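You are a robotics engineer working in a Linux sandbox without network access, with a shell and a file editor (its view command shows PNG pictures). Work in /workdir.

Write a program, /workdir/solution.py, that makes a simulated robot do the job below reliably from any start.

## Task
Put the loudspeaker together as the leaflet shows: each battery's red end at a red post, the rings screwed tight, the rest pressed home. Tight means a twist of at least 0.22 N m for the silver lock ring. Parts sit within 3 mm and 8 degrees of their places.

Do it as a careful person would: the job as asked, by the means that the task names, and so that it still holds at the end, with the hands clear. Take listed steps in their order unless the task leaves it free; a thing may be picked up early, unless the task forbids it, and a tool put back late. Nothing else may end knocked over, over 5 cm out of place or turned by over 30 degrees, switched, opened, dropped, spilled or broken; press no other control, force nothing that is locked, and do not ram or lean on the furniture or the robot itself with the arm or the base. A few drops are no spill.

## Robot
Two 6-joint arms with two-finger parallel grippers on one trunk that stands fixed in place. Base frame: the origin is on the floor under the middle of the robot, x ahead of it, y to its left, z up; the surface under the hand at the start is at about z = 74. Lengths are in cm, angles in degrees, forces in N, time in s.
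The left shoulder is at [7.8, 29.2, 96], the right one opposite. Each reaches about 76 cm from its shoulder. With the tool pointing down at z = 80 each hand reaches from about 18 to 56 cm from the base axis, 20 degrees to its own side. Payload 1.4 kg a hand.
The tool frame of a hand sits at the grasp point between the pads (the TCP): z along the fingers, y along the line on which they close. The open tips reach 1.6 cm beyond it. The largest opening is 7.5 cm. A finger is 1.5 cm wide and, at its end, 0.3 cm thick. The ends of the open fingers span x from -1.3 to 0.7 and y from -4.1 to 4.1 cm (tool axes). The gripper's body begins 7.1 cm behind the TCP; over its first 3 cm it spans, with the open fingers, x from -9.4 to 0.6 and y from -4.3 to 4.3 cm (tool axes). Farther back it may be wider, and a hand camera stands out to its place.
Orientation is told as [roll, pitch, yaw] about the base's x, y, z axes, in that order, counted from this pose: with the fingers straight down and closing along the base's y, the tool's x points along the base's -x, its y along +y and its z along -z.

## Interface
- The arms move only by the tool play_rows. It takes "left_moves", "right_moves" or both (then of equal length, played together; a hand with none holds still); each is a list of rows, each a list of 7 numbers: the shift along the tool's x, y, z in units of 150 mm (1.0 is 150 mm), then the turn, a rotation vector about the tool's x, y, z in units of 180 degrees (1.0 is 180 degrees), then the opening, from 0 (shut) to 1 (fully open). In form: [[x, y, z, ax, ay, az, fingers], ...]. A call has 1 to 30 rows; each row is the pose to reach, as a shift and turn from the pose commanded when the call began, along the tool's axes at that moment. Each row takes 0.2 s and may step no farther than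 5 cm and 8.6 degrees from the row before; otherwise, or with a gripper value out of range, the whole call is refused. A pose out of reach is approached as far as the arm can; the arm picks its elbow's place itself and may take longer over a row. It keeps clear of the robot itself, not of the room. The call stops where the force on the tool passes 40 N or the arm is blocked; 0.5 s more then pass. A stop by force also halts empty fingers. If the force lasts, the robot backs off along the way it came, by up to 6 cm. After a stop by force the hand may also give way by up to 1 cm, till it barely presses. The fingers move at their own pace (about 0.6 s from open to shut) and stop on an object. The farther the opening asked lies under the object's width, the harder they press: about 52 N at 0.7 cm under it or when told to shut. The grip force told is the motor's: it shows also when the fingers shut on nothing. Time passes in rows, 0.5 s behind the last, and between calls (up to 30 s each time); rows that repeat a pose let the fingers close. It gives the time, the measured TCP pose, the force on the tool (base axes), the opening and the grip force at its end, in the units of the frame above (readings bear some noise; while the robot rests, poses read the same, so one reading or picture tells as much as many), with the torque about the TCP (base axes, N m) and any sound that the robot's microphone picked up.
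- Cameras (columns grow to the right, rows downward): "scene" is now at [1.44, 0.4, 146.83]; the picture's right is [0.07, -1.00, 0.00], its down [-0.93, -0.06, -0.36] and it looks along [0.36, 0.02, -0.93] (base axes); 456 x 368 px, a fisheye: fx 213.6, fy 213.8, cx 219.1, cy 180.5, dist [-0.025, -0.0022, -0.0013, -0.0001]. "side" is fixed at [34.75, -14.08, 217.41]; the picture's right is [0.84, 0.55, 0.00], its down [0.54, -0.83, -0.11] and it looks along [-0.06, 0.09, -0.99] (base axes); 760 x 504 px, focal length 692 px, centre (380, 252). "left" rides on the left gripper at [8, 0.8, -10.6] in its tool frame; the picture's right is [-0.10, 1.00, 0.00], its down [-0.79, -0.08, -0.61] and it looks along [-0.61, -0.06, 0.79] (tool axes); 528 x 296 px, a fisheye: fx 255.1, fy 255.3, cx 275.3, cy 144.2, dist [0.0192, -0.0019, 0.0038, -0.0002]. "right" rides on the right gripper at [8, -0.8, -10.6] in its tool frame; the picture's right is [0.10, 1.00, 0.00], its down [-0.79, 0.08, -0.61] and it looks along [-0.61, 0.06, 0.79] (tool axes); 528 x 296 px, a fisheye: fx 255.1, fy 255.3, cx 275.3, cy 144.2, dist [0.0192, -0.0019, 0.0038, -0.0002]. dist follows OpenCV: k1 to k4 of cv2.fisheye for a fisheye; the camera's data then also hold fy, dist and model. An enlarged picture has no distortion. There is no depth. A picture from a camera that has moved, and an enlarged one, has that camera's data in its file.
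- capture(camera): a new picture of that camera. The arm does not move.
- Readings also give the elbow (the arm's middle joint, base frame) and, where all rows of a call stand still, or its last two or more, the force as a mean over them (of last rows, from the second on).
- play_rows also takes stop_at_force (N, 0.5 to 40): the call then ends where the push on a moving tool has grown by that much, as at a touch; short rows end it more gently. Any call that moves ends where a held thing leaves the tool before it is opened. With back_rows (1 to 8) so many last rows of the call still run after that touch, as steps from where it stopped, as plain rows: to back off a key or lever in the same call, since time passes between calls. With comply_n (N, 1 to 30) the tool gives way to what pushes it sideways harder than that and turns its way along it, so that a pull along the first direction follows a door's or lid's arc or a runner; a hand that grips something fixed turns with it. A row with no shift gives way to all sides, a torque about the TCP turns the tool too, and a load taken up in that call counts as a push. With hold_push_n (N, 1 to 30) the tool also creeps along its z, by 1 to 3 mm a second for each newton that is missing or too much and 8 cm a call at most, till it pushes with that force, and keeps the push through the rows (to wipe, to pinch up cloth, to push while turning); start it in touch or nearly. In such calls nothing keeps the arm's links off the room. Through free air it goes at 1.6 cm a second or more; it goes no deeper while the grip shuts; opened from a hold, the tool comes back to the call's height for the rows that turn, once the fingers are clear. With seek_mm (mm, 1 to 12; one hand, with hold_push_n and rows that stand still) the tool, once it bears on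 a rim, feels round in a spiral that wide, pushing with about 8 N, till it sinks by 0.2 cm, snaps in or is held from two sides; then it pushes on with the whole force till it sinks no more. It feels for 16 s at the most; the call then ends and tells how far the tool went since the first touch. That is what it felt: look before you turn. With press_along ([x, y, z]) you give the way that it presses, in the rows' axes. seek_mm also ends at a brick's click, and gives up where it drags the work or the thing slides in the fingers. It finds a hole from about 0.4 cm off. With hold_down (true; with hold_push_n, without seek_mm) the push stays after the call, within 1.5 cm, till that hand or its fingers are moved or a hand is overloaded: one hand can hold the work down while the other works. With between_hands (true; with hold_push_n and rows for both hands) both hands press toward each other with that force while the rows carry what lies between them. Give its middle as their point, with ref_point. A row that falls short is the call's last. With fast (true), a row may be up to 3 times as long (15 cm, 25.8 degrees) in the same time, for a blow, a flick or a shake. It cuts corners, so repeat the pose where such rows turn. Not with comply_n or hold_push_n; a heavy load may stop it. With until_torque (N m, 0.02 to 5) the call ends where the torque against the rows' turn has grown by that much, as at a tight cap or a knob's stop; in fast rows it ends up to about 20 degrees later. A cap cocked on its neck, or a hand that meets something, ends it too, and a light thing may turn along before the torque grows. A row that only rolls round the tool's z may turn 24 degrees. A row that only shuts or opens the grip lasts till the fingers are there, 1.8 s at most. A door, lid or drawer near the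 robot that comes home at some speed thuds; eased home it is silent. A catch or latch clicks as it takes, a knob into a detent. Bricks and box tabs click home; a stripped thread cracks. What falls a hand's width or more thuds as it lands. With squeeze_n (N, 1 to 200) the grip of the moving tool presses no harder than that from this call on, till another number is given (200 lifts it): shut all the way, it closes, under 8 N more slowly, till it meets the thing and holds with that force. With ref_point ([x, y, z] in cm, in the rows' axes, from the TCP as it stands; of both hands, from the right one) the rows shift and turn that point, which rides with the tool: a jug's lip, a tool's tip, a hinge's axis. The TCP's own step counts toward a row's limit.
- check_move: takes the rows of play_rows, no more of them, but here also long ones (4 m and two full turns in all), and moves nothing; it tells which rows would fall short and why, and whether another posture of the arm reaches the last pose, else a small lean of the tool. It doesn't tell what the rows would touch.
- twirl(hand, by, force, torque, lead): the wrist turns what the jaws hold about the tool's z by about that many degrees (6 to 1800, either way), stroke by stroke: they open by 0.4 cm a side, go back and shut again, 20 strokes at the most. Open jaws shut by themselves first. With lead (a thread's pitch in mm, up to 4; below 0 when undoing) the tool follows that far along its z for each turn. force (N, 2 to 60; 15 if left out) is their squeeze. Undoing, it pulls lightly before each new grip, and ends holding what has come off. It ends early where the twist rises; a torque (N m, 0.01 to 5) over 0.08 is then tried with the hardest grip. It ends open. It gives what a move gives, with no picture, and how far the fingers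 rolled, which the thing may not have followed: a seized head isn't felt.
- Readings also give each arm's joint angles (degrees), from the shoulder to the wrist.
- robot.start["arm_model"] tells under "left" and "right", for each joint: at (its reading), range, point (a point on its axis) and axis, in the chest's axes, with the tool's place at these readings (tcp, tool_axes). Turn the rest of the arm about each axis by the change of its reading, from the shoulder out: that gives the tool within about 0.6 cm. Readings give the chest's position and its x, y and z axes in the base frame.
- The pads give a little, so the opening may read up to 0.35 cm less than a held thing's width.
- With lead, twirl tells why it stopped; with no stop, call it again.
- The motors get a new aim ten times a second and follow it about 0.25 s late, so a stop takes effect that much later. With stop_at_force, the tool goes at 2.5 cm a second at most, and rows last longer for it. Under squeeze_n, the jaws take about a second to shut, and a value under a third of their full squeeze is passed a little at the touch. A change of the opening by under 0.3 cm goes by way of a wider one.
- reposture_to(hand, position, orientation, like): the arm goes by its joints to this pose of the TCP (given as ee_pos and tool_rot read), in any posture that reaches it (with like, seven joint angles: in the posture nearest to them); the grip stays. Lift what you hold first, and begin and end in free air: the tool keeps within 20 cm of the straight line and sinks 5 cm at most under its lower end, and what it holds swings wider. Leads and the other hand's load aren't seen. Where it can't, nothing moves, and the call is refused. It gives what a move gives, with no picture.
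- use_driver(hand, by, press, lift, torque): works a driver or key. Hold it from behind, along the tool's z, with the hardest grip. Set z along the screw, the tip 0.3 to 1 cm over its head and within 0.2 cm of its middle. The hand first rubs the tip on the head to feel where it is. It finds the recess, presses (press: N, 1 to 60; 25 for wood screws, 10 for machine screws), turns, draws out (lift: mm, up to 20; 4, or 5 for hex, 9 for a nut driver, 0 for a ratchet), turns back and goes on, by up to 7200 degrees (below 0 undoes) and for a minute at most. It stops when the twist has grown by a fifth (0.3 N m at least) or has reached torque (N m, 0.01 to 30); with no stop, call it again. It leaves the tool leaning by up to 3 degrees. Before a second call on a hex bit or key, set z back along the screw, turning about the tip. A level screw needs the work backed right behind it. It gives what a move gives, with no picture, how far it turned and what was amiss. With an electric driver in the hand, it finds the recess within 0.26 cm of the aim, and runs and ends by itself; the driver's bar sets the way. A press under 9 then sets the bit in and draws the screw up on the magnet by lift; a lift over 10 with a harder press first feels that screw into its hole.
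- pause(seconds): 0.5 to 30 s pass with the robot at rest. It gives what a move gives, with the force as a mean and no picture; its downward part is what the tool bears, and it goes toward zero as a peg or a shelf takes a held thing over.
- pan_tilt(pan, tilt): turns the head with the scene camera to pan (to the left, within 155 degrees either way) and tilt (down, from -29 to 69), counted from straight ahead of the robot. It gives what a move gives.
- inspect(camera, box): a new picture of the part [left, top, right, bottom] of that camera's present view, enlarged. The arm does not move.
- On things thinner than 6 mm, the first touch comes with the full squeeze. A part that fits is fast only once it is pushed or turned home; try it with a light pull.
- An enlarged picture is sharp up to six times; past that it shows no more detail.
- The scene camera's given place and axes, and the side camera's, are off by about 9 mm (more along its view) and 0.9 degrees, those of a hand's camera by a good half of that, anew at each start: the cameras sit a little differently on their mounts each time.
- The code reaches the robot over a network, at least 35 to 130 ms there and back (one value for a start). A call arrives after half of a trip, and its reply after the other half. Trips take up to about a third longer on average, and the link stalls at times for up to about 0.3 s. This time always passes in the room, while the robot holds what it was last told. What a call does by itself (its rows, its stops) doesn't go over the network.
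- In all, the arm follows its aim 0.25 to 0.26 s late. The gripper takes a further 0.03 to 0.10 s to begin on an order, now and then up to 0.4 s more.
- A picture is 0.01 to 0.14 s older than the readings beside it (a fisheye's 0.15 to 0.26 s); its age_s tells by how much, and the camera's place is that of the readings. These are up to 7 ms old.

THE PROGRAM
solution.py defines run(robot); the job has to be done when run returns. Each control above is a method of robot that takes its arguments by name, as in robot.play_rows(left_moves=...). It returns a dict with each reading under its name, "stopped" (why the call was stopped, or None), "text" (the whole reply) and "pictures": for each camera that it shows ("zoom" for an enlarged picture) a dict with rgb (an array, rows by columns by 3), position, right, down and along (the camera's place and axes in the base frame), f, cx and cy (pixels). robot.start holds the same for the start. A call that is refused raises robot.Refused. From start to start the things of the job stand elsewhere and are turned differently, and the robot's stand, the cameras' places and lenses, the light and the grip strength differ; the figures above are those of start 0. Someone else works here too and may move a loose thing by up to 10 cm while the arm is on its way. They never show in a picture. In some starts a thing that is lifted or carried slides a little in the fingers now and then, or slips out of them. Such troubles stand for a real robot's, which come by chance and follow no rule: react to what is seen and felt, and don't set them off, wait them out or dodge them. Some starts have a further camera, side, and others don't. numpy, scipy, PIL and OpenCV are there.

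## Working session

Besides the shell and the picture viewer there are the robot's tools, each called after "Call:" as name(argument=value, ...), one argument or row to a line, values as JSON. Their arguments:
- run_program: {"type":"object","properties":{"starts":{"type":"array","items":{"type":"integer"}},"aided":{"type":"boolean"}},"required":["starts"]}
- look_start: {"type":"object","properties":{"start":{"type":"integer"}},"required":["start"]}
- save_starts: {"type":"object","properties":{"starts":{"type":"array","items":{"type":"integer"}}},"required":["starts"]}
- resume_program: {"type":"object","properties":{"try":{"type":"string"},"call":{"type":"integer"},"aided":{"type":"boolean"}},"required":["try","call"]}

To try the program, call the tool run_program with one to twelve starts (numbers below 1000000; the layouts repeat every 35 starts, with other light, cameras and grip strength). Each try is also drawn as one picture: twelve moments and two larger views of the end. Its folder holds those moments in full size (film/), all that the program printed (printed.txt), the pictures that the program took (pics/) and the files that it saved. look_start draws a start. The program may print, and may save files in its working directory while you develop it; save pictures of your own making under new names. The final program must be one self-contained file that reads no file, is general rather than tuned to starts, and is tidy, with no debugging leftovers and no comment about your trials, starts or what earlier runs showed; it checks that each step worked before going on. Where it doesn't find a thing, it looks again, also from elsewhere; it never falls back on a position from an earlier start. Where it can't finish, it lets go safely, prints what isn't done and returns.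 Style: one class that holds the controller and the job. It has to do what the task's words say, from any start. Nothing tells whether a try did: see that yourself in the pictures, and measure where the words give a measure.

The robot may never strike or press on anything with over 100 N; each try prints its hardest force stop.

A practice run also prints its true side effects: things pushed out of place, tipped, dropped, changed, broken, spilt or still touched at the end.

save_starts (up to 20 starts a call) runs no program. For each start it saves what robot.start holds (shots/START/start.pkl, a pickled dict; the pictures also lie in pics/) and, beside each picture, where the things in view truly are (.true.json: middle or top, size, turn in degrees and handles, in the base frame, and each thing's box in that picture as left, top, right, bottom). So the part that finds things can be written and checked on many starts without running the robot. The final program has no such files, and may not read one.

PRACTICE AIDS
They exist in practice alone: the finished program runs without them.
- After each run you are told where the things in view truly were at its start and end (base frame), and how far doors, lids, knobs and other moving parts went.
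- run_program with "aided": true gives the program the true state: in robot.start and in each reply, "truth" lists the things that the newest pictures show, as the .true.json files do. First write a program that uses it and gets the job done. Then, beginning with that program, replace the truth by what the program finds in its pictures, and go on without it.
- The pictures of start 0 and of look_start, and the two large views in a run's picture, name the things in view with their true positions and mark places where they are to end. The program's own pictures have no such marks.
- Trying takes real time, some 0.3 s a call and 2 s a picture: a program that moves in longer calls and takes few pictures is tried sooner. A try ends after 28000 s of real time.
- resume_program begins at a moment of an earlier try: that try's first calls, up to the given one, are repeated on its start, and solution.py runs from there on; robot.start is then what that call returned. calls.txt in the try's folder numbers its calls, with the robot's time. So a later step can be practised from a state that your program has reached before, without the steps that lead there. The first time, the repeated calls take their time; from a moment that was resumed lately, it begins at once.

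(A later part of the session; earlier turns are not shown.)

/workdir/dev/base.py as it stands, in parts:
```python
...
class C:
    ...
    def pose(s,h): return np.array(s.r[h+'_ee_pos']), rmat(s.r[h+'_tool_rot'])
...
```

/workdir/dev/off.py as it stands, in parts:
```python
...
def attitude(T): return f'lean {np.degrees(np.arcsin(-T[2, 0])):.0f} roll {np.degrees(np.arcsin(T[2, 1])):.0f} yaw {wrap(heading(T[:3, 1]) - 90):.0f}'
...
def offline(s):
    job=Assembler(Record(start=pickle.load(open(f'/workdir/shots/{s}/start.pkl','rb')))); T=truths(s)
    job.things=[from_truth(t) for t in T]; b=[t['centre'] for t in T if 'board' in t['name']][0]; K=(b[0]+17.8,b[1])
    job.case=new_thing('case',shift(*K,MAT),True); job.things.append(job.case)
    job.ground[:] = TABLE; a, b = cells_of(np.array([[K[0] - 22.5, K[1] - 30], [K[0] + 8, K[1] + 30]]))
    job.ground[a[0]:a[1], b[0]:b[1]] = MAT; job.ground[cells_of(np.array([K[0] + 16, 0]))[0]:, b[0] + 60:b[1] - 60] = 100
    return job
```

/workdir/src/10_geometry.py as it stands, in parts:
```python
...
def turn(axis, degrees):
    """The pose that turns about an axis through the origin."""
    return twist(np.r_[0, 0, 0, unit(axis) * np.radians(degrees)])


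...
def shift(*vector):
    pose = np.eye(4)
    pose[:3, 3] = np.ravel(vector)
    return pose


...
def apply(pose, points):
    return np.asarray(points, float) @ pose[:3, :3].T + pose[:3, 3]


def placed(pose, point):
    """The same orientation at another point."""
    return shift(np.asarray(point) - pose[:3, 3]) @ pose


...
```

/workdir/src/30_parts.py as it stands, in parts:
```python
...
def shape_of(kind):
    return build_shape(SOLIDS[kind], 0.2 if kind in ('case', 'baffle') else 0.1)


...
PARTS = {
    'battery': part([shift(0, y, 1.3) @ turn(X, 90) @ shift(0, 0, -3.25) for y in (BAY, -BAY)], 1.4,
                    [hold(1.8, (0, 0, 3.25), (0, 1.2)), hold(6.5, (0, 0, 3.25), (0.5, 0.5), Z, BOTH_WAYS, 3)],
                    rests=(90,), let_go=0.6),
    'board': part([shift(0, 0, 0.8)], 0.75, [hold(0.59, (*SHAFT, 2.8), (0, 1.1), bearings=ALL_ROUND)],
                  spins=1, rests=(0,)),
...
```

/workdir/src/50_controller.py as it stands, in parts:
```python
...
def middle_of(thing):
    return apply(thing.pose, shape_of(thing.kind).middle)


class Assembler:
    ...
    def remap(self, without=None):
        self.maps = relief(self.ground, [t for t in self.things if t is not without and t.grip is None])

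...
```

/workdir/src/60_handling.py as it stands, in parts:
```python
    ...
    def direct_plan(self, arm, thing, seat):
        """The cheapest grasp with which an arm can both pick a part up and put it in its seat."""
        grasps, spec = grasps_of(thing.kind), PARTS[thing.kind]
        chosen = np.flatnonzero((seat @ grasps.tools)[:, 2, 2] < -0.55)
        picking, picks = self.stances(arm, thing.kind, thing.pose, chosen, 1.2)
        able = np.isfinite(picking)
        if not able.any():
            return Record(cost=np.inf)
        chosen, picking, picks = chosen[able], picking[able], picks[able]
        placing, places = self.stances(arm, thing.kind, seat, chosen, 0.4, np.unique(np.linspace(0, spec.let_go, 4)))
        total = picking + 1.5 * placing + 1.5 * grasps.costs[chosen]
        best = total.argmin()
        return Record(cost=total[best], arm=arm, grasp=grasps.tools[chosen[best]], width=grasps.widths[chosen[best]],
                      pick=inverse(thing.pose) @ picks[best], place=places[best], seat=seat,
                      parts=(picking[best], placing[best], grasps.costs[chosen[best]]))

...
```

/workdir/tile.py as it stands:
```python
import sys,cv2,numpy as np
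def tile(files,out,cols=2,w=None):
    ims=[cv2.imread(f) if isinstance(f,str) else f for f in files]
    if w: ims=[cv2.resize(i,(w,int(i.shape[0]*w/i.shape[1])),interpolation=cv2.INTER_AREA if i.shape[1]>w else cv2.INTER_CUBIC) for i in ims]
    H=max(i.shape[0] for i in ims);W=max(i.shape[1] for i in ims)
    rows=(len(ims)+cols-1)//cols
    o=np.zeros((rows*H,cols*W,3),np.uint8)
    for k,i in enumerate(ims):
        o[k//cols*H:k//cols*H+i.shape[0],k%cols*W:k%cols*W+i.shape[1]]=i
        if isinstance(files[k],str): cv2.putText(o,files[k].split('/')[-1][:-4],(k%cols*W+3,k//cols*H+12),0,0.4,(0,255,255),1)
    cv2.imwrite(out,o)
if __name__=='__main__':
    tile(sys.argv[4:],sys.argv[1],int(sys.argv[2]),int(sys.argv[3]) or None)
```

```bash
cd /workdir && python3 - <<'E'
p='src/60_handling.py'; s=open(p).read()
s=s.replace("chosen = np.flatnonzero((seat @ grasps.tools)[:, 2, 2] < -0.55)","chosen = np.flatnonzero(((seat @ spec.spins)[:, 2, :3] @ grasps.tools[:, :3, 2].T).min(0) < -0.55)")
open(p,'w').write(s)
E
cat > dev/t.py <<'E'
exec(open('dev/off.py').read())
for s in eval(sys.argv[1]):
  job=offline(s); print('start',s,job.case.pose[:2,3])
  for t in job.things:
      if t.guesses if t.kind!='case' else 0: t.pose=shift(middle_of(t))@(turn(Z,0) if t.kind!='battery' else placed(t.pose,(0,0,0)))@shift(-shape_of(t.kind).middle)
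  for kind in PARTS:
    for seat in PARTS[kind].seats:
        seat=job.case.pose@seat; options=[]; t0=time.time()
        for t in job.things:
            if t.kind==kind and not t.seated:
                job.remap(without=t); options+=[(job.direct_plan(arm,t,seat),t) for arm in job.arms]
        p,t=min(options,key=lambda o:o[0].cost)
        if np.isfinite(p.cost): print(kind,[round(float(o[0].cost),1) for o in options],p.arm.name,p.width,np.array(p.parts),attitude(p.place@p.grasp),'lift %.2f'%(p.place[2,3]-seat[2,3]),'tip',apply(p.grasp,[0,0,1.6]),round(time.time()-t0,1))
        else: print(kind,'none')
        t.seated=True; t.pose=seat
E
python3 dev/t.py '[7,11,13]'
```

```text
start 7 [42.2  0.2]
battery [12.7, 7.0, 6.4, 6.9] left 1.8 [0.55 2.75 1.18] lean 12 roll -0 yaw -90 lift 0.40 tip [ 0.27 -0.    2.79] 4.6
battery [inf, 6.4] right 1.8 [0.61 2.75 1.08] lean 12 roll 0 yaw 90 lift 0.40 tip [-0.27  0.    3.11] 2.2
board [0.9, 0.9] left 0.59 [0.02 0.17 0.44] lean 9 roll 0 yaw -0 lift 0.00 tip [-1.28 -0.    2.42] 1.0
baffle [2.9, 2.9] left 6.0 [0.55 0.55 0.98] lean 12 roll 0 yaw -90 lift 0.00 tip [-0.   -0.14  0.83] 1.7
woofer [5.4, 18.7, inf, 11.4] left 4.7 [0.12 2.12 1.39] lean 6 roll 0 yaw -0 lift 0.25 tip [ 0.1 -0.   2.1] 1.0
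woofer [inf, 11.4] right 4.7 [2.74 4.24 1.54] lean 36 roll 0 yaw -0 lift 0.25 tip [ 0.25 -0.    2.27] 0.3
ring [2.1, 7.2, 8.2, 2.3] left 5.6 [0.15 0.55 0.74] lean 12 roll 0 yaw -0 lift 0.00 tip [ 0.14 -0.    1.03] 1.1
ring [8.2, 2.1] right 5.6 [0.15 0.55 0.74] lean 12 roll 0 yaw -0 lift 0.00 tip [ 0.14 -0.    1.03] 0.5
grille [8.9, 13.8, 8.7, 10.5] left 4.7 [2.68 1.85 2.19] lean -0 roll 0 yaw -0 lift 0.00 tip [ 0.05 -0.    0.6 ] 0.7
grille [10.4, 13.0] left 4.7 [2.68 2.98 2.2 ] lean -6 roll 0 yaw 60 lift 0.00 tip [ 0.  -0.   0.6] 0.2
tweeter [4.1, 6.2, 4.1, 4.8] left 2.3 [0.3  1.25 1.3 ] lean -0 roll 0 yaw -100 lift 0.00 tip [ 0.05 -0.    1.37] 1.8
tweeter [4.8, 4.1] right 2.3 [0.3  1.25 1.3 ] lean -0 roll 0 yaw 90 lift 0.00 tip [ 0.05 -0.    1.37] 0.8
tube [4.3, 8.7] left 2.0 [0.3  1.35 1.34] lean -0 roll 0 yaw -110 lift 0.00 tip [ 0.05 -0.    1.73] 0.9
knob [3.9, 3.2] right 1.76 [0.62 0.62 1.07] lean 18 roll 0 yaw 90 lift 0.00 tip [ 0.18 -0.    0.83] 1.1
bumper [15.2, 11.9, 5.8, 8.9] left 5.8 [1.34 2.14 0.82] lean 36 roll 0 yaw -90 lift 0.00 tip [-0.    0.05  1.42] 1.1
bumper [16.0, 9.0] right 5.8 [4.85 1.25 1.51] lean 24 roll 0 yaw 90 lift 0.00 tip [ 0.   -0.21  2.89] 0.2
start 11 [57.2  0.2]
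battery [9.3, 17.1, 9.3, 17.7] left 1.8 [0.62 4.71 1.05] lean 18 roll 10 yaw -90 lift 0.60 tip [ 0.24 -0.    3.43] 0.6
battery [16.5, 9.3] right 1.8 [0.62 4.76 1.05] lean 18 roll -10 yaw 90 lift 0.60 tip [-0.24  0.    3.07] 0.4
board [2.5, 2.7] left 0.59 [0.46 0.97 0.4 ] lean 27 roll 0 yaw -30 lift 0.00 tip [-1.2  -0.11  2.52] 0.3
baffle [5.0, 5.0] right 4.73 [0.46 0.63 2.42] lean 27 roll 0 yaw 45 lift 0.00 tip [ 0.16 -6.94  1.6 ] 0.2
woofer [7.6, 11.7, 12.0, 11.7] left 4.7 [0.3  2.58 2.27] lean 24 roll 0 yaw -20 lift 0.25 tip [ 0.21 -0.    2.33] 0.7
woofer [12.1, 7.7] right 4.7 [0.3  2.65 2.27] lean 24 roll 0 yaw 20 lift 0.25 tip [ 0.21 -0.    2.33] 0.3
ring [3.7, inf, inf, 7.4] left 5.6 [0.45 1.08 1.05] lean 24 roll 0 yaw -20 lift 0.00 tip [ 0.21 -0.    1.29] 0.5
ring [inf, 4.5] right 5.6 [0.94 1.62 0.73] lean 30 roll 0 yaw -0 lift 0.00 tip [ 0.24 -0.    1.14] 0.2
grille [22.2, inf, 12.1, 16.3] left 4.7 [0.85 5.19 2.32] lean 24 roll 0 yaw -20 lift 0.00 tip [ 0.21 -0.    0.69] 0.4
grille [25.7, inf] left 4.7 [9.78 8.06 2.54] lean 36 roll 0 yaw -40 lift 0.00 tip [ 0.25 -0.    0.78] 0.2
tweeter [13.8, 9.2, inf, 9.2] right 2.3 [1.34 3.67 1.58] lean 36 roll 0 yaw 60 lift 0.00 tip [ 0.25 -0.    1.55] 0.7
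tweeter [inf, 14.2] right 2.3 [0.82 7.41 1.52] lean 30 roll 0 yaw 70 lift 0.50 tip [ 0.24 -0.    1.51] 0.4
tube [8.7, 13.4] left 2.0 [1.19 4.23 0.8 ] lean 36 roll 0 yaw -30 lift 0.53 tip [ 0.55 -0.    1.62] 0.5
knob [inf, 4.9] right 1.76 [1.22 1.67 0.79] lean 30 roll 0 yaw 30 lift 0.00 tip [ 0.24 -0.    0.71] 0.4
bumper [7.1, inf, inf, 19.4] left 5.8 [1.74 2.76 0.82] lean 36 roll 0 yaw -90 lift 0.00 tip [-0.    0.05  1.42] 0.3
bumper [inf, 16.1] right 1.6 [4.44 5.81 1.97] lean 42 roll 0 yaw -0 lift 1.00 tip [-1.54  0.    3.03] 0.1
start 13 [62.2 10.2]
battery [11.4, inf, 11.4, inf] left 1.8 [0.85 5.97 1.03] lean 24 roll 10 yaw -90 lift 0.60 tip [ 0.21 -0.    3.46] 1.5
battery [18.9, inf] left 1.8 [2.01 9.8  1.48] lean 41 roll 10 yaw -90 lift 0.60 tip [ 0.07 -0.    2.91] 0.9
board [2.7, 11.2] left 0.59 [0.46 1.12 0.4 ] lean 27 roll 0 yaw -15 lift 0.00 tip [-1.18 -0.06  2.52] 0.2
baffle [5.5, 12.3] left 4.73 [0.46 0.92 2.42] lean 27 roll 0 yaw -0 lift 0.00 tip [0.23 7.1  1.6 ] 0.2
woofer [8.3, inf, 14.7, inf] left 4.7 [0.67 2.72 2.36] lean 30 roll 0 yaw -10 lift 0.25 tip [ 0.24 -0.    2.38] 0.5
woofer [15.7, inf] left 4.7 [5.86 4.91 1.62] lean 42 roll 0 yaw -40 lift 0.25 tip [ 0.26 -0.    2.32] 0.2
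ring [4.7, inf, 8.7, inf] left 5.6 [1.22 1.62 0.73] lean 30 roll 0 yaw -10 lift 0.00 tip [ 0.24 -0.    1.14] 0.5
ring [8.7, 8.9] left 5.6 [3.37 2.81 0.77] lean 42 roll 0 yaw -40 lift 0.00 tip [ 0.26 -0.    1.23] 0.3
grille [12.4, inf, 17.5, inf] left 4.7 [2.22 5.29 1.52] lean 30 roll 0 yaw -30 lift 0.00 tip [ 0.24 -0.    0.59] 0.4
grille [17.5, 18.4] left 4.7 [4.83 6.81 1.67] lean 42 roll 0 yaw -30 lift 0.00 tip [ 0.26 -0.    0.68] 0.2
tweeter [18.9, inf, 27.4, inf] left 2.3 [ 2.01 10.19  1.06] lean 42 roll 0 yaw 40 lift 0.50 tip [ 0.09 -0.    1.23] 0.5
tweeter [18.2, inf] left 2.3 [7.59 5.29 1.79] lean 48 roll 0 yaw -60 lift 0.33 tip [ 0.26 -0.    1.66] 0.3
tube [8.9, inf] left 2.0 [1.34 4.24 0.76] lean 36 roll 0 yaw -20 lift 0.53 tip [ 0.25 -0.    1.56] 0.3
knob [12.5, 12.5] left 1.76 [5.16 3.63 1.26] lean 48 roll 0 yaw -0 lift 0.00 tip [ 0.26 -0.    1.06] 0.3
bumper [inf, inf, 11.0, inf] left 1.6 [0.62 5.25 1.68] lean 24 roll 0 yaw -0 lift 1.00 tip [-1.59  0.    2.89] 0.4
bumper none
```

```bash
cd /workdir && ls && wc -l src/*.py dev/*.py
```

```text
__pycache__
dev
dumptruth.py
kin0.py
mk.sh
pics
runs
shots
solution.py
src
start0
tile.py
v.png
v2.png
   235 src/10_geometry.py
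   192 src/20_vision.py
    81 src/25_gripper.py
    94 src/28_arm.py
   110 src/30_parts.py
   123 src/35_planning.py
   268 src/50_controller.py
   108 src/60_handling.py
    37 dev/armfit.py
    68 dev/base.py
     1 dev/cfg.py
    64 dev/debug.py
    21 dev/e1.py
    40 dev/e2.py
    33 dev/e3.py
    28 dev/e4.py
    44 dev/fingerba.py
    60 dev/kitba.py
    35 dev/lagfit.py
     9 dev/lagfit2.py
    49 dev/models.py
    21 dev/off.py
    47 dev/partba.py
    10 dev/showlog.py
    15 dev/t.py
    26 dev/vis.py
    53 dev/x1.py
  1872 total
```

```bash
cd /workdir && cat src/00* src/10_geometry.py src/20_vision.py
```

```text
"""Assembles the portable loudspeaker with two arms, guided by the head and hand cameras.

Lengths are in cm and angles in degrees.  A pose is a 4 x 4 matrix.
"""
from functools import lru_cache
from types import SimpleNamespace as Record

import cv2
import numpy as np
from scipy import ndimage
from scipy.optimize import least_squares
from scipy.spatial.transform import Rotation

X, Y, Z = np.eye(3)


# ---------------------------------------------------------------- poses

def turn(axis, degrees):
    """The pose that turns about an axis through the origin."""
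    return twist(np.r_[0, 0, 0, unit(axis) * np.radians(degrees)])


def twist(six):
    """The pose of a shift and a rotation vector (radians)."""
    pose = np.eye(4)
    pose[:3, :3] = cv2.Rodrigues(np.array(six[3:], float))[0]
    pose[:3, 3] = six[:3]
    return pose


def untwist(pose):
    return np.r_[pose[:3, 3], Rotation.from_matrix(pose[:3, :3]).as_rotvec()]


def shift(*vector):
    pose = np.eye(4)
    pose[:3, 3] = np.ravel(vector)
    return pose


def inverse(pose):
    back = np.eye(4)
    back[:3, :3] = pose[:3, :3].T
    back[:3, 3] = -pose[:3, 3] @ pose[:3, :3]
    return back


def apply(pose, points):
    return np.asarray(points, float) @ pose[:3, :3].T + pose[:3, 3]


def placed(pose, point):
    """The same orientation at another point."""
    return shift(np.asarray(point) - pose[:3, 3]) @ pose


def unit(vectors):
    vectors = np.asarray(vectors, float)
    return vectors / (np.linalg.norm(vectors, axis=-1, keepdims=True) + 1e-12)


def length(vector):
    return float(np.linalg.norm(vector))


def angle(a, b):
    return float(np.degrees(np.arccos(np.clip(unit(a) @ unit(b), -1, 1))))


def swing(a, b):
    """The least rotation that takes direction a to direction b."""
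    axis = np.cross(a, b)
    if length(axis) < 1e-9:
        axis = np.cross(a, X if abs(unit(a)[0]) < 0.9 else Y)
    return turn(axis, angle(a, b))


def heading(vector):
    return float(np.degrees(np.arctan2(vector[1], vector[0])))


def wrap(degrees):
    return (degrees + 180) % 360 - 180


def apart(a, b):
    """Distance and angle between two poses."""
    six = untwist(inverse(a) @ b)
    return length(six[:3]), np.degrees(length(six[3:]))


def between(a, b, share):
    return a @ twist(untwist(inverse(a) @ b) * share)


def thinned(points, gap):
    """One of the points from each cell of a grid."""
    _, first = np.unique(np.floor(points / gap) @ [1, 1e4, 1e8], return_index=True)
    return points[first]


def motion_about(point, six):
    """The pose that turns about a point and shifts it."""
    return shift(point + six[:3]) @ twist(np.r_[0, 0, 0, six[3:]]) @ shift(-point)


def motion_between(pivot, before, after):
    """Shift of a body's pivot and its turn, in outer axes."""
    return np.r_[apply(after, pivot) - apply(before, pivot), untwist(after @ inverse(before))[3:]]


def covariance(shifts, turns):
    return np.diag(np.r_[np.broadcast_to(shifts, 3), np.radians(np.broadcast_to(turns, 3))] ** 2)


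# ---------------------------------------------------------------- solid models

VOXEL = 0.05
AIR, DARK, LIGHT, TEAL, BLUE, PURPLE, RED, ORANGE, YELLOW = range(9)


def lathe(colour, profile, at=(0, 0), core=(0, 0)):
    """A solid whose (radius, z) profile runs round a point or a core rectangle. AIR cuts away."""
    return Record(colour=colour, profile=np.array(profile, float), at=np.array(at, float),
                  core=np.array(core, float))


def rod(colour, radius, low, high, at=(0, 0), bevel=0.0, core=(0, 0)):
    top = [(radius, high - bevel), (radius - bevel, high)] if bevel else [(radius, high)]
    return lathe(colour, [(radius, low)] + top, at, core)


def block(colour, size, low, high, at=(0, 0), corner=0.02, bevel=0.0):
    return rod(colour, corner, low, high, at, bevel, np.array(size) / 2 - corner)


def outline(solid):
    """Mesh edges of one solid: ends, the normals of the two faces, and whether it is a crease."""
    steps = 12 if solid.profile[:, 0].max() > 0.7 else 5 if solid.profile[:, 0].max() > 0.1 else 1
    corners = [(1, 1), (-1, 1), (-1, -1), (1, -1)]
    count = steps + 1 if solid.core.any() else steps
    bearing = np.concatenate([(k + np.arange(count) / steps) * np.pi / 2 for k in range(4)])
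    hub = solid.at + np.repeat(corners, count, axis=0) * solid.core
    radius, z = solid.profile.T
    grid = np.empty((len(bearing), len(z), 3))
    grid[..., :2] = hub[:, None] + np.c_[np.cos(bearing), np.sin(bearing)][:, None] * radius[:, None]
    grid[..., 2] = z
    slope = np.vstack([(1, 0), unit(np.diff(solid.profile, axis=0)), (-1, 0)])
    middle = (bearing + np.r_[bearing[1:], 2 * np.pi]) / 2
    face = np.empty((len(bearing), len(slope), 3))
    face[..., :2] = np.c_[np.cos(middle), np.sin(middle)][:, None] * slope[:, 1:]
    face[..., 2] = -slope[:, 0]
    if solid.colour == AIR:
        face = -face
    rings = grid, np.roll(grid, -1, 0), face[:, :-1], face[:, 1:]
    ribs = grid[:, :-1], grid[:, 1:], face[:, 1:-1], np.roll(face, 1, 0)[:, 1:-1]
    start, end, one, other = (np.vstack([a.reshape(-1, 3), b.reshape(-1, 3)]) for a, b in zip(rings, ribs))
    return start, end, one, other, np.sum(one * other, 1) < 0.85


def build_shape(solids, spacing=0.12, frame=np.eye(4)):
    """Voxels, edge samples and surface points of solids that are given in `frame`."""
    start, end, one, other, crease = map(np.concatenate, zip(*map(outline, solids)))
    low = start.min(0) - 0.3
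    voxels = np.zeros(np.ceil((start.max(0) + 0.3 - low) / VOXEL).astype(int), np.uint8)
    x, y, z = (low[k] + (np.arange(voxels.shape[k]) + 0.5) * VOXEL for k in range(3))
    for solid in solids:
        dx = np.abs(x - solid.at[0])[:, None] - solid.core[0]
        dy = np.abs(y - solid.at[1])[None, :] - solid.core[1]
        distance = np.hypot(dx.clip(0), dy.clip(0)) + np.maximum(dx, dy).clip(None, 0)
        radius = np.interp(z, solid.profile[:, 1], solid.profile[:, 0], -99, -99)
        for k in np.flatnonzero(radius > -99):
            voxels[distance <= radius[k], k] = solid.colour
    shape = Record(voxels=voxels, into=shift(-low) @ inverse(frame))

    span = np.linalg.norm(end - start, axis=1)
    counts = np.ceil(span / spacing).astype(int)
    edge = np.repeat(np.arange(len(span)), counts)
    share = np.concatenate([(np.arange(n) + 0.5) / n for n in counts if n])[:, None]
    points = apply(frame, start[edge] * (1 - share) + end[edge] * share)
    around = unit(np.argwhere(np.ones((4, 4, 4))) - 1.5)
    free = colours_at(shape, points[:, None] + 0.1 * around) == AIR
    keep = (free.mean(1) > 0.1) & (free.mean(1) < 0.95)
    rotation = frame[:3, :3].T
    shape.edge, shape.share = edge[keep], share[keep]
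    shape.points = points[keep]
    shape.clear = shape.points + 0.07 * unit(free[keep] @ around)
    shape.tangents = unit(end - start)[shape.edge] @ rotation
    shape.faces = one[shape.edge] @ rotation, other[shape.edge] @ rotation
    shape.crease = crease[shape.edge]
    shape.weights = (span / counts.clip(1))[shape.edge]

    skin = (np.argwhere((voxels > 0) & ~ndimage.binary_erosion(voxels > 0)) + 0.5) * VOXEL
    shape.skin, shape.specks = (apply(inverse(shape.into), thinned(skin, gap)) for gap in (0.1, 0.35))
    shape.low, shape.high = shape.points.min(0), shape.points.max(0)
    shape.middle, shape.radius = (shape.low + shape.high) / 2, length(shape.high - shape.low) / 2
    return shape


def colours_at(shape, points):
    cell = (apply(shape.into, points) / VOXEL).astype(np.int32)
    size = shape.voxels.shape
    return shape.voxels[tuple(cell[..., k].clip(0, size[k] - 1) for k in range(3))]


def cast(shape, origins, directions):
    """The colour that each ray (in the shape's frame) meets first; AIR where it meets nothing."""
    ends = (np.array([shape.low - 0.1, shape.high + 0.1])[:, None] - origins) / (directions + 1e-9)
    near, far = ends.min(0).max(1).clip(0), ends.max(0).min(1)
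    found = np.zeros(len(directions), np.uint8)
    rays = np.flatnonzero(far > near)
    origins = np.broadcast_to(origins, directions.shape)
    while len(rays):
        depth = near[rays, None] + np.arange(16) * 0.08
        met = colours_at(shape, origins[rays, None] + depth[..., None] * directions[rays, None])
        found[rays] = met[np.arange(len(rays)), (met > 0).argmax(1)]
        near[rays] += 16 * 0.08
        rays = rays[(found[rays] == AIR) & (near[rays] < far[rays])]
    return found


def visible_edges(bodies, eye, screens=()):
    """Edge samples (points, tangents, lengths, indices) of (shape, pose) bodies seen from `eye`."""
    seen = []
    for shape, pose in bodies:
        sight = apply(inverse(pose), eye) - shape.points
        one, other = (np.sum(sight * face, 1) > 0 for face in shape.faces)
        index = np.flatnonzero((one != other) | (shape.crease & one))
        for screen, place in [(shape, pose)] + [b for b in [*bodies, *screens] if b[1] is not pose]:
            local = apply(inverse(place) @ pose, shape.clear[index])
            index = index[cast(screen, local, unit(apply(inverse(place), eye) - local)) == AIR]
        seen.append((apply(pose, shape.points[index]), shape.tangents[index] @ pose[:3, :3].T,
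                     shape.weights[index], index))
    return tuple(map(np.concatenate, zip(*seen)))


# ---------------------------------------------------------------- fitting models to pictures

def edge_source(bodies, screens=()):
    """A function that gives the visible edges for an eye, worked out anew only when the eye has moved."""
    known = []

    def edges_at(eye):
        if not known or length(eye - known[0]) > 0.02 * length(eye - apply(bodies[0][1], bodies[0][0].middle)):
            known[:] = eye, visible_edges(bodies, eye, screens)
        return known[1]
    return edges_at


def make_view(rgb, f, centre, pose):
    """A pinhole picture; `pose` has the picture's right, down and along as its axes."""
    return Record(image=rgb.astype(np.float32), f=f, centre=np.array(centre, float), pose=pose,
                  usable=np.ones(rgb.shape[:2], np.float32))


def view_of(picture):
    pose = shift(picture['position'])
    pose[:3, :3] = Rotation.from_matrix(np.c_[picture['right'], picture['down'], picture['along']]).as_matrix()
    return make_view(picture['rgb'], picture['f'], (picture['cx'] - 0.5, picture['cy'] - 0.5), pose)


def seen_from(view, pose):
    """The same picture with another camera pose and a mask of its own."""
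    return Record(**{**vars(view), 'pose': pose, 'usable': view.usable.copy()})


def zoom_box(lens, direction, half_angle, least):
    """The part of a fisheye's picture that lies round a direction given in the camera's axes."""
    size = np.array(lens['rgb'].shape[1::-1])
    middle = [lens['cx'], lens['cy']] + lens['f'] * np.radians(angle(direction, Z)) * unit(direction[:2])
    half = np.minimum(max(lens['f'] * half_angle, least / 2), size / 2)
    middle = middle.clip(half, size - half)
    return [int(edge) for edge in (*(middle - half), *(middle + half))]


def project(view, points):
    local = apply(inverse(view.pose), points)
    return view.f * local[..., :2] / local[..., 2:].clip(0.5) + view.centre


def sight_lines(view, pixels):
    flat = (np.asarray(pixels, float) - view.centre) / view.f
    return unit(np.concatenate([flat, np.ones_like(flat[..., :1])], -1) @ view.pose[:3, :3].T)


def sample(image, pixels, outside=None):
    """Bilinear samples at a 2-d array of pixels."""
    border = cv2.BORDER_REPLICATE if outside is None else cv2.BORDER_CONSTANT
    return cv2.remap(image, pixels.astype(np.float32), None, cv2.INTER_LINEAR, borderMode=border,
                     borderValue=outside or 0)


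def contrast_image(view, blur):
    """Colours on a scale on which edges between dark faces count as much as those between light ones."""
    logs = np.log(cv2.GaussianBlur(view.image, (0, 0), blur) + 40)
    grey = logs.mean(2, keepdims=True)
    return grey + 1.6 * (logs - grey)


def project_edges(view, edges):
    """The usable edge samples with their pixels and normals in the picture."""
    points, tangents, weights, _ = edges
    pixels = project(view, points)
    along = project(view, points + 0.01 * tangents) - pixels
    keep = sample(view.usable, pixels[None], 0)[0] > 0.99 if len(points) else np.zeros(0, bool)
    return keep, pixels[keep], unit(along[keep])[:, ::-1] * [1, -1], weights[keep]


def nearest_edges(image, pixels, normals, reach):
    """Offset (px) and contrast of the likeliest picture edge along each normal."""
    steps = np.arange(-np.ceil(2 * reach) - 2, np.ceil(2 * reach) + 2.1, 0.5)
    lines = pixels[:, None] + steps[:, None] * normals[:, None]
    aside = normals[:, None, ::-1] * [1.5, -1.5]
    colours = sum(sample(image, lines + k * aside) for k in (-1, 0, 1)) / 3
    slope = np.linalg.norm(colours[:, 2:] - colours[:, :-2], axis=2)
    before, here, after, steps = slope[:, :-2], slope[:, 1:-1], slope[:, 2:], steps[2:-2]
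    merit = ((here >= before) & (here > after)) * here / (here + 0.08) * np.exp(-0.5 * (steps / reach) ** 2)
    best = np.arange(len(pixels)), merit.argmax(1)
    before, here, after = before[best], here[best], after[best]
    offset = steps[best[1]] + 0.25 * ((after - before) / (2 * here - before - after + 1e-6)).clip(-1, 1)
    return offset, here * (merit[best] > 0)


def fit_pose(view, edges_at, pose, spread, reach=0.15, pivot=(0, 0, 0), prior=None):
    """Moves a model till its edges lie on the picture's.

    `edges_at(eye)` gives the edge samples in the model's frame, `spread` the covariance of `prior`
    (shifts and turns about `pivot`, in the view's outer axes) and `reach` how far `pose` may be off.
    The result tells the pose, the share of the edges that were found and the information matrix.
    """
    prior = pose if prior is None else prior
    stiffness = np.linalg.inv(spread)
    scale = view.f / length(apply(pose, pivot) - view.pose[:3, 3])
    result = Record(pose=pose, support=0.0, seen=0.0, information=0 * stiffness)
    reaches = np.geomspace(max(reach * scale, 2.0), 1.0, 4)
    for reach in np.r_[reaches, 1.0]:
        image = contrast_image(view, max(0.7, reach / 4))
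        points, tangents, weights, index = edges_at(apply(inverse(pose), view.pose[:3, 3]))
        for _ in range(3):
            edges = apply(pose, points), tangents @ pose[:3, :3].T, weights, index
            keep, pixels, normals, lengths = project_edges(view, edges)
            if keep.sum() < 12:
                return result
            offset, contrast = nearest_edges(image, pixels, normals, reach)
            spots, centre = edges[0][keep], apply(pose, pivot)
            local = apply(inverse(view.pose), spots)
            pull = np.c_[normals, -np.sum(normals * local[:, :2], 1) / local[:, 2]] * view.f / local[:, 2:]
            pull = pull @ view.pose[:3, :3].T
            jacobian = np.c_[pull, np.cross(spots - centre, pull)]
            strength = contrast ** 2 / (contrast ** 2 + 0.04 ** 2)
            drift = motion_between(pivot, prior, pose)
            step = np.zeros(6)
            for _ in range(4):
                agree = 1 / (1 + ((offset - jacobian @ step) / (0.7 * reach)) ** 2)
                weighted = jacobian.T * (lengths * strength * agree ** 2 * 3 / reach ** 2)
                step = np.linalg.solve(weighted @ jacobian + stiffness, weighted @ offset - stiffness @ drift)
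            pose = motion_about(centre, step) @ pose
    found = strength / (1 + (offset / 1.5) ** 4)
    return Record(pose=pose, support=float(found @ lengths / lengths.sum()), seen=float(lengths.sum()),
                  information=weighted @ jacobian)


def look_at(view, point, radius, step):
    """The view turned to face `point` and resampled to `step` cm a pixel there."""
    line = point - view.pose[:3, 3]
    pose = placed(swing(view.pose[:3, 2], line) @ view.pose, view.pose[:3, 3])
    half = int(radius / step)
    patch = make_view(np.zeros((2 * half + 1,) * 2 + (3,)), length(line) / step, (half, half), pose)
    grid = np.stack(np.meshgrid(*[np.arange(2 * half + 1)] * 2), -1)
    pixels = project(view, pose[:3, 3] + 10 * sight_lines(patch, grid))
    patch.image = sample(cv2.GaussianBlur(view.image, (0, 0), max(0.3, 0.4 * view.f / patch.f)), pixels)
    patch.usable = sample(view.usable, pixels, 0)
    return patch


def edge_maps(patch):
    """How strongly each pixel looks like an edge, for eight directions of the normal."""
    image = contrast_image(patch, 0.7)
    dx, dy = (cv2.Sobel(image, cv2.CV_32F, k, 1 - k) / 8 for k in (1, 0))
    maps = []
    for bearing in np.arange(8) * np.pi / 8:
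        across = np.linalg.norm(dx * np.cos(bearing) + dy * np.sin(bearing), axis=2)
        along = np.linalg.norm(dy * np.cos(bearing) - dx * np.sin(bearing), axis=2)
        slope = (across - 0.7 * along).clip(0)
        slope = cv2.GaussianBlur(slope / (slope + 0.05), (0, 0), 0.6)
        maps.append(np.where(patch.usable > 0.99, slope - 0.6 * cv2.blur(slope, (9, 9)), 0.1))
    return np.array(maps, np.float32)


def slide(maps, layers, pixels, weights, margin):
    """The weighted sum of maps[layer] under a set of pixels, for every shift up to `margin`."""
    padded = np.pad(maps, [(0, 0), (margin, margin), (margin, margin)])
    total = np.zeros((2 * margin + 1,) * 2, np.float32)
    pixels = np.rint(pixels).astype(int).clip(0, maps.shape[1] - 1)
    for layer, (x, y), weight in zip(layers, pixels, weights.astype(np.float32)):
        total += weight * padded[layer, y:y + 2 * margin + 1, x:x + 2 * margin + 1]
    return total


def slide_edges(patch, maps, edges, margin):
    """Mean edge response of a model for every shift of its picture."""
    points, tangents, weights, _ = edges
    skip = len(points) // 500 + 1
    pixels = project(patch, points[::skip])
    along = project(patch, points[::skip] + 0.01 * tangents[::skip]) - pixels
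    layers = np.rint(np.arctan2(-along[:, 0], along[:, 1]) * 8 / np.pi).astype(int) % 8
    return slide(maps, layers, pixels, weights[::skip] / weights[::skip].sum(), margin)


def moved_edges(edges_at, pose, eye):
    points, tangents, weights, index = edges_at(apply(inverse(pose), eye))
    return apply(pose, points), tangents @ pose[:3, :3].T, weights, index


def search_pose(view, edges_at, poses, pivot, radius, doubt, step):
    """The best of some poses, each also swung about the camera by up to `doubt` cm at the pivot."""
    eye = view.pose[:3, 3]
    patch = look_at(view, apply(poses[0], pivot), radius + doubt, step)
    maps, margin = edge_maps(patch), int(doubt / step)
    found = []
    for pose in poses:
        scores = slide_edges(patch, maps, moved_edges(edges_at, pose, eye), margin)
        row, column = np.unravel_index(scores.argmax(), scores.shape)
        line = sight_lines(patch, patch.centre + [column - margin, row - margin])
        found.append((scores.max(), shift(eye) @ swing(patch.pose[:3, 2], line) @ shift(-eye) @ pose))
    return [pose for _, pose in sorted(found, key=lambda item: -item[0])]cat: 'src/00*': No such file or directory
```

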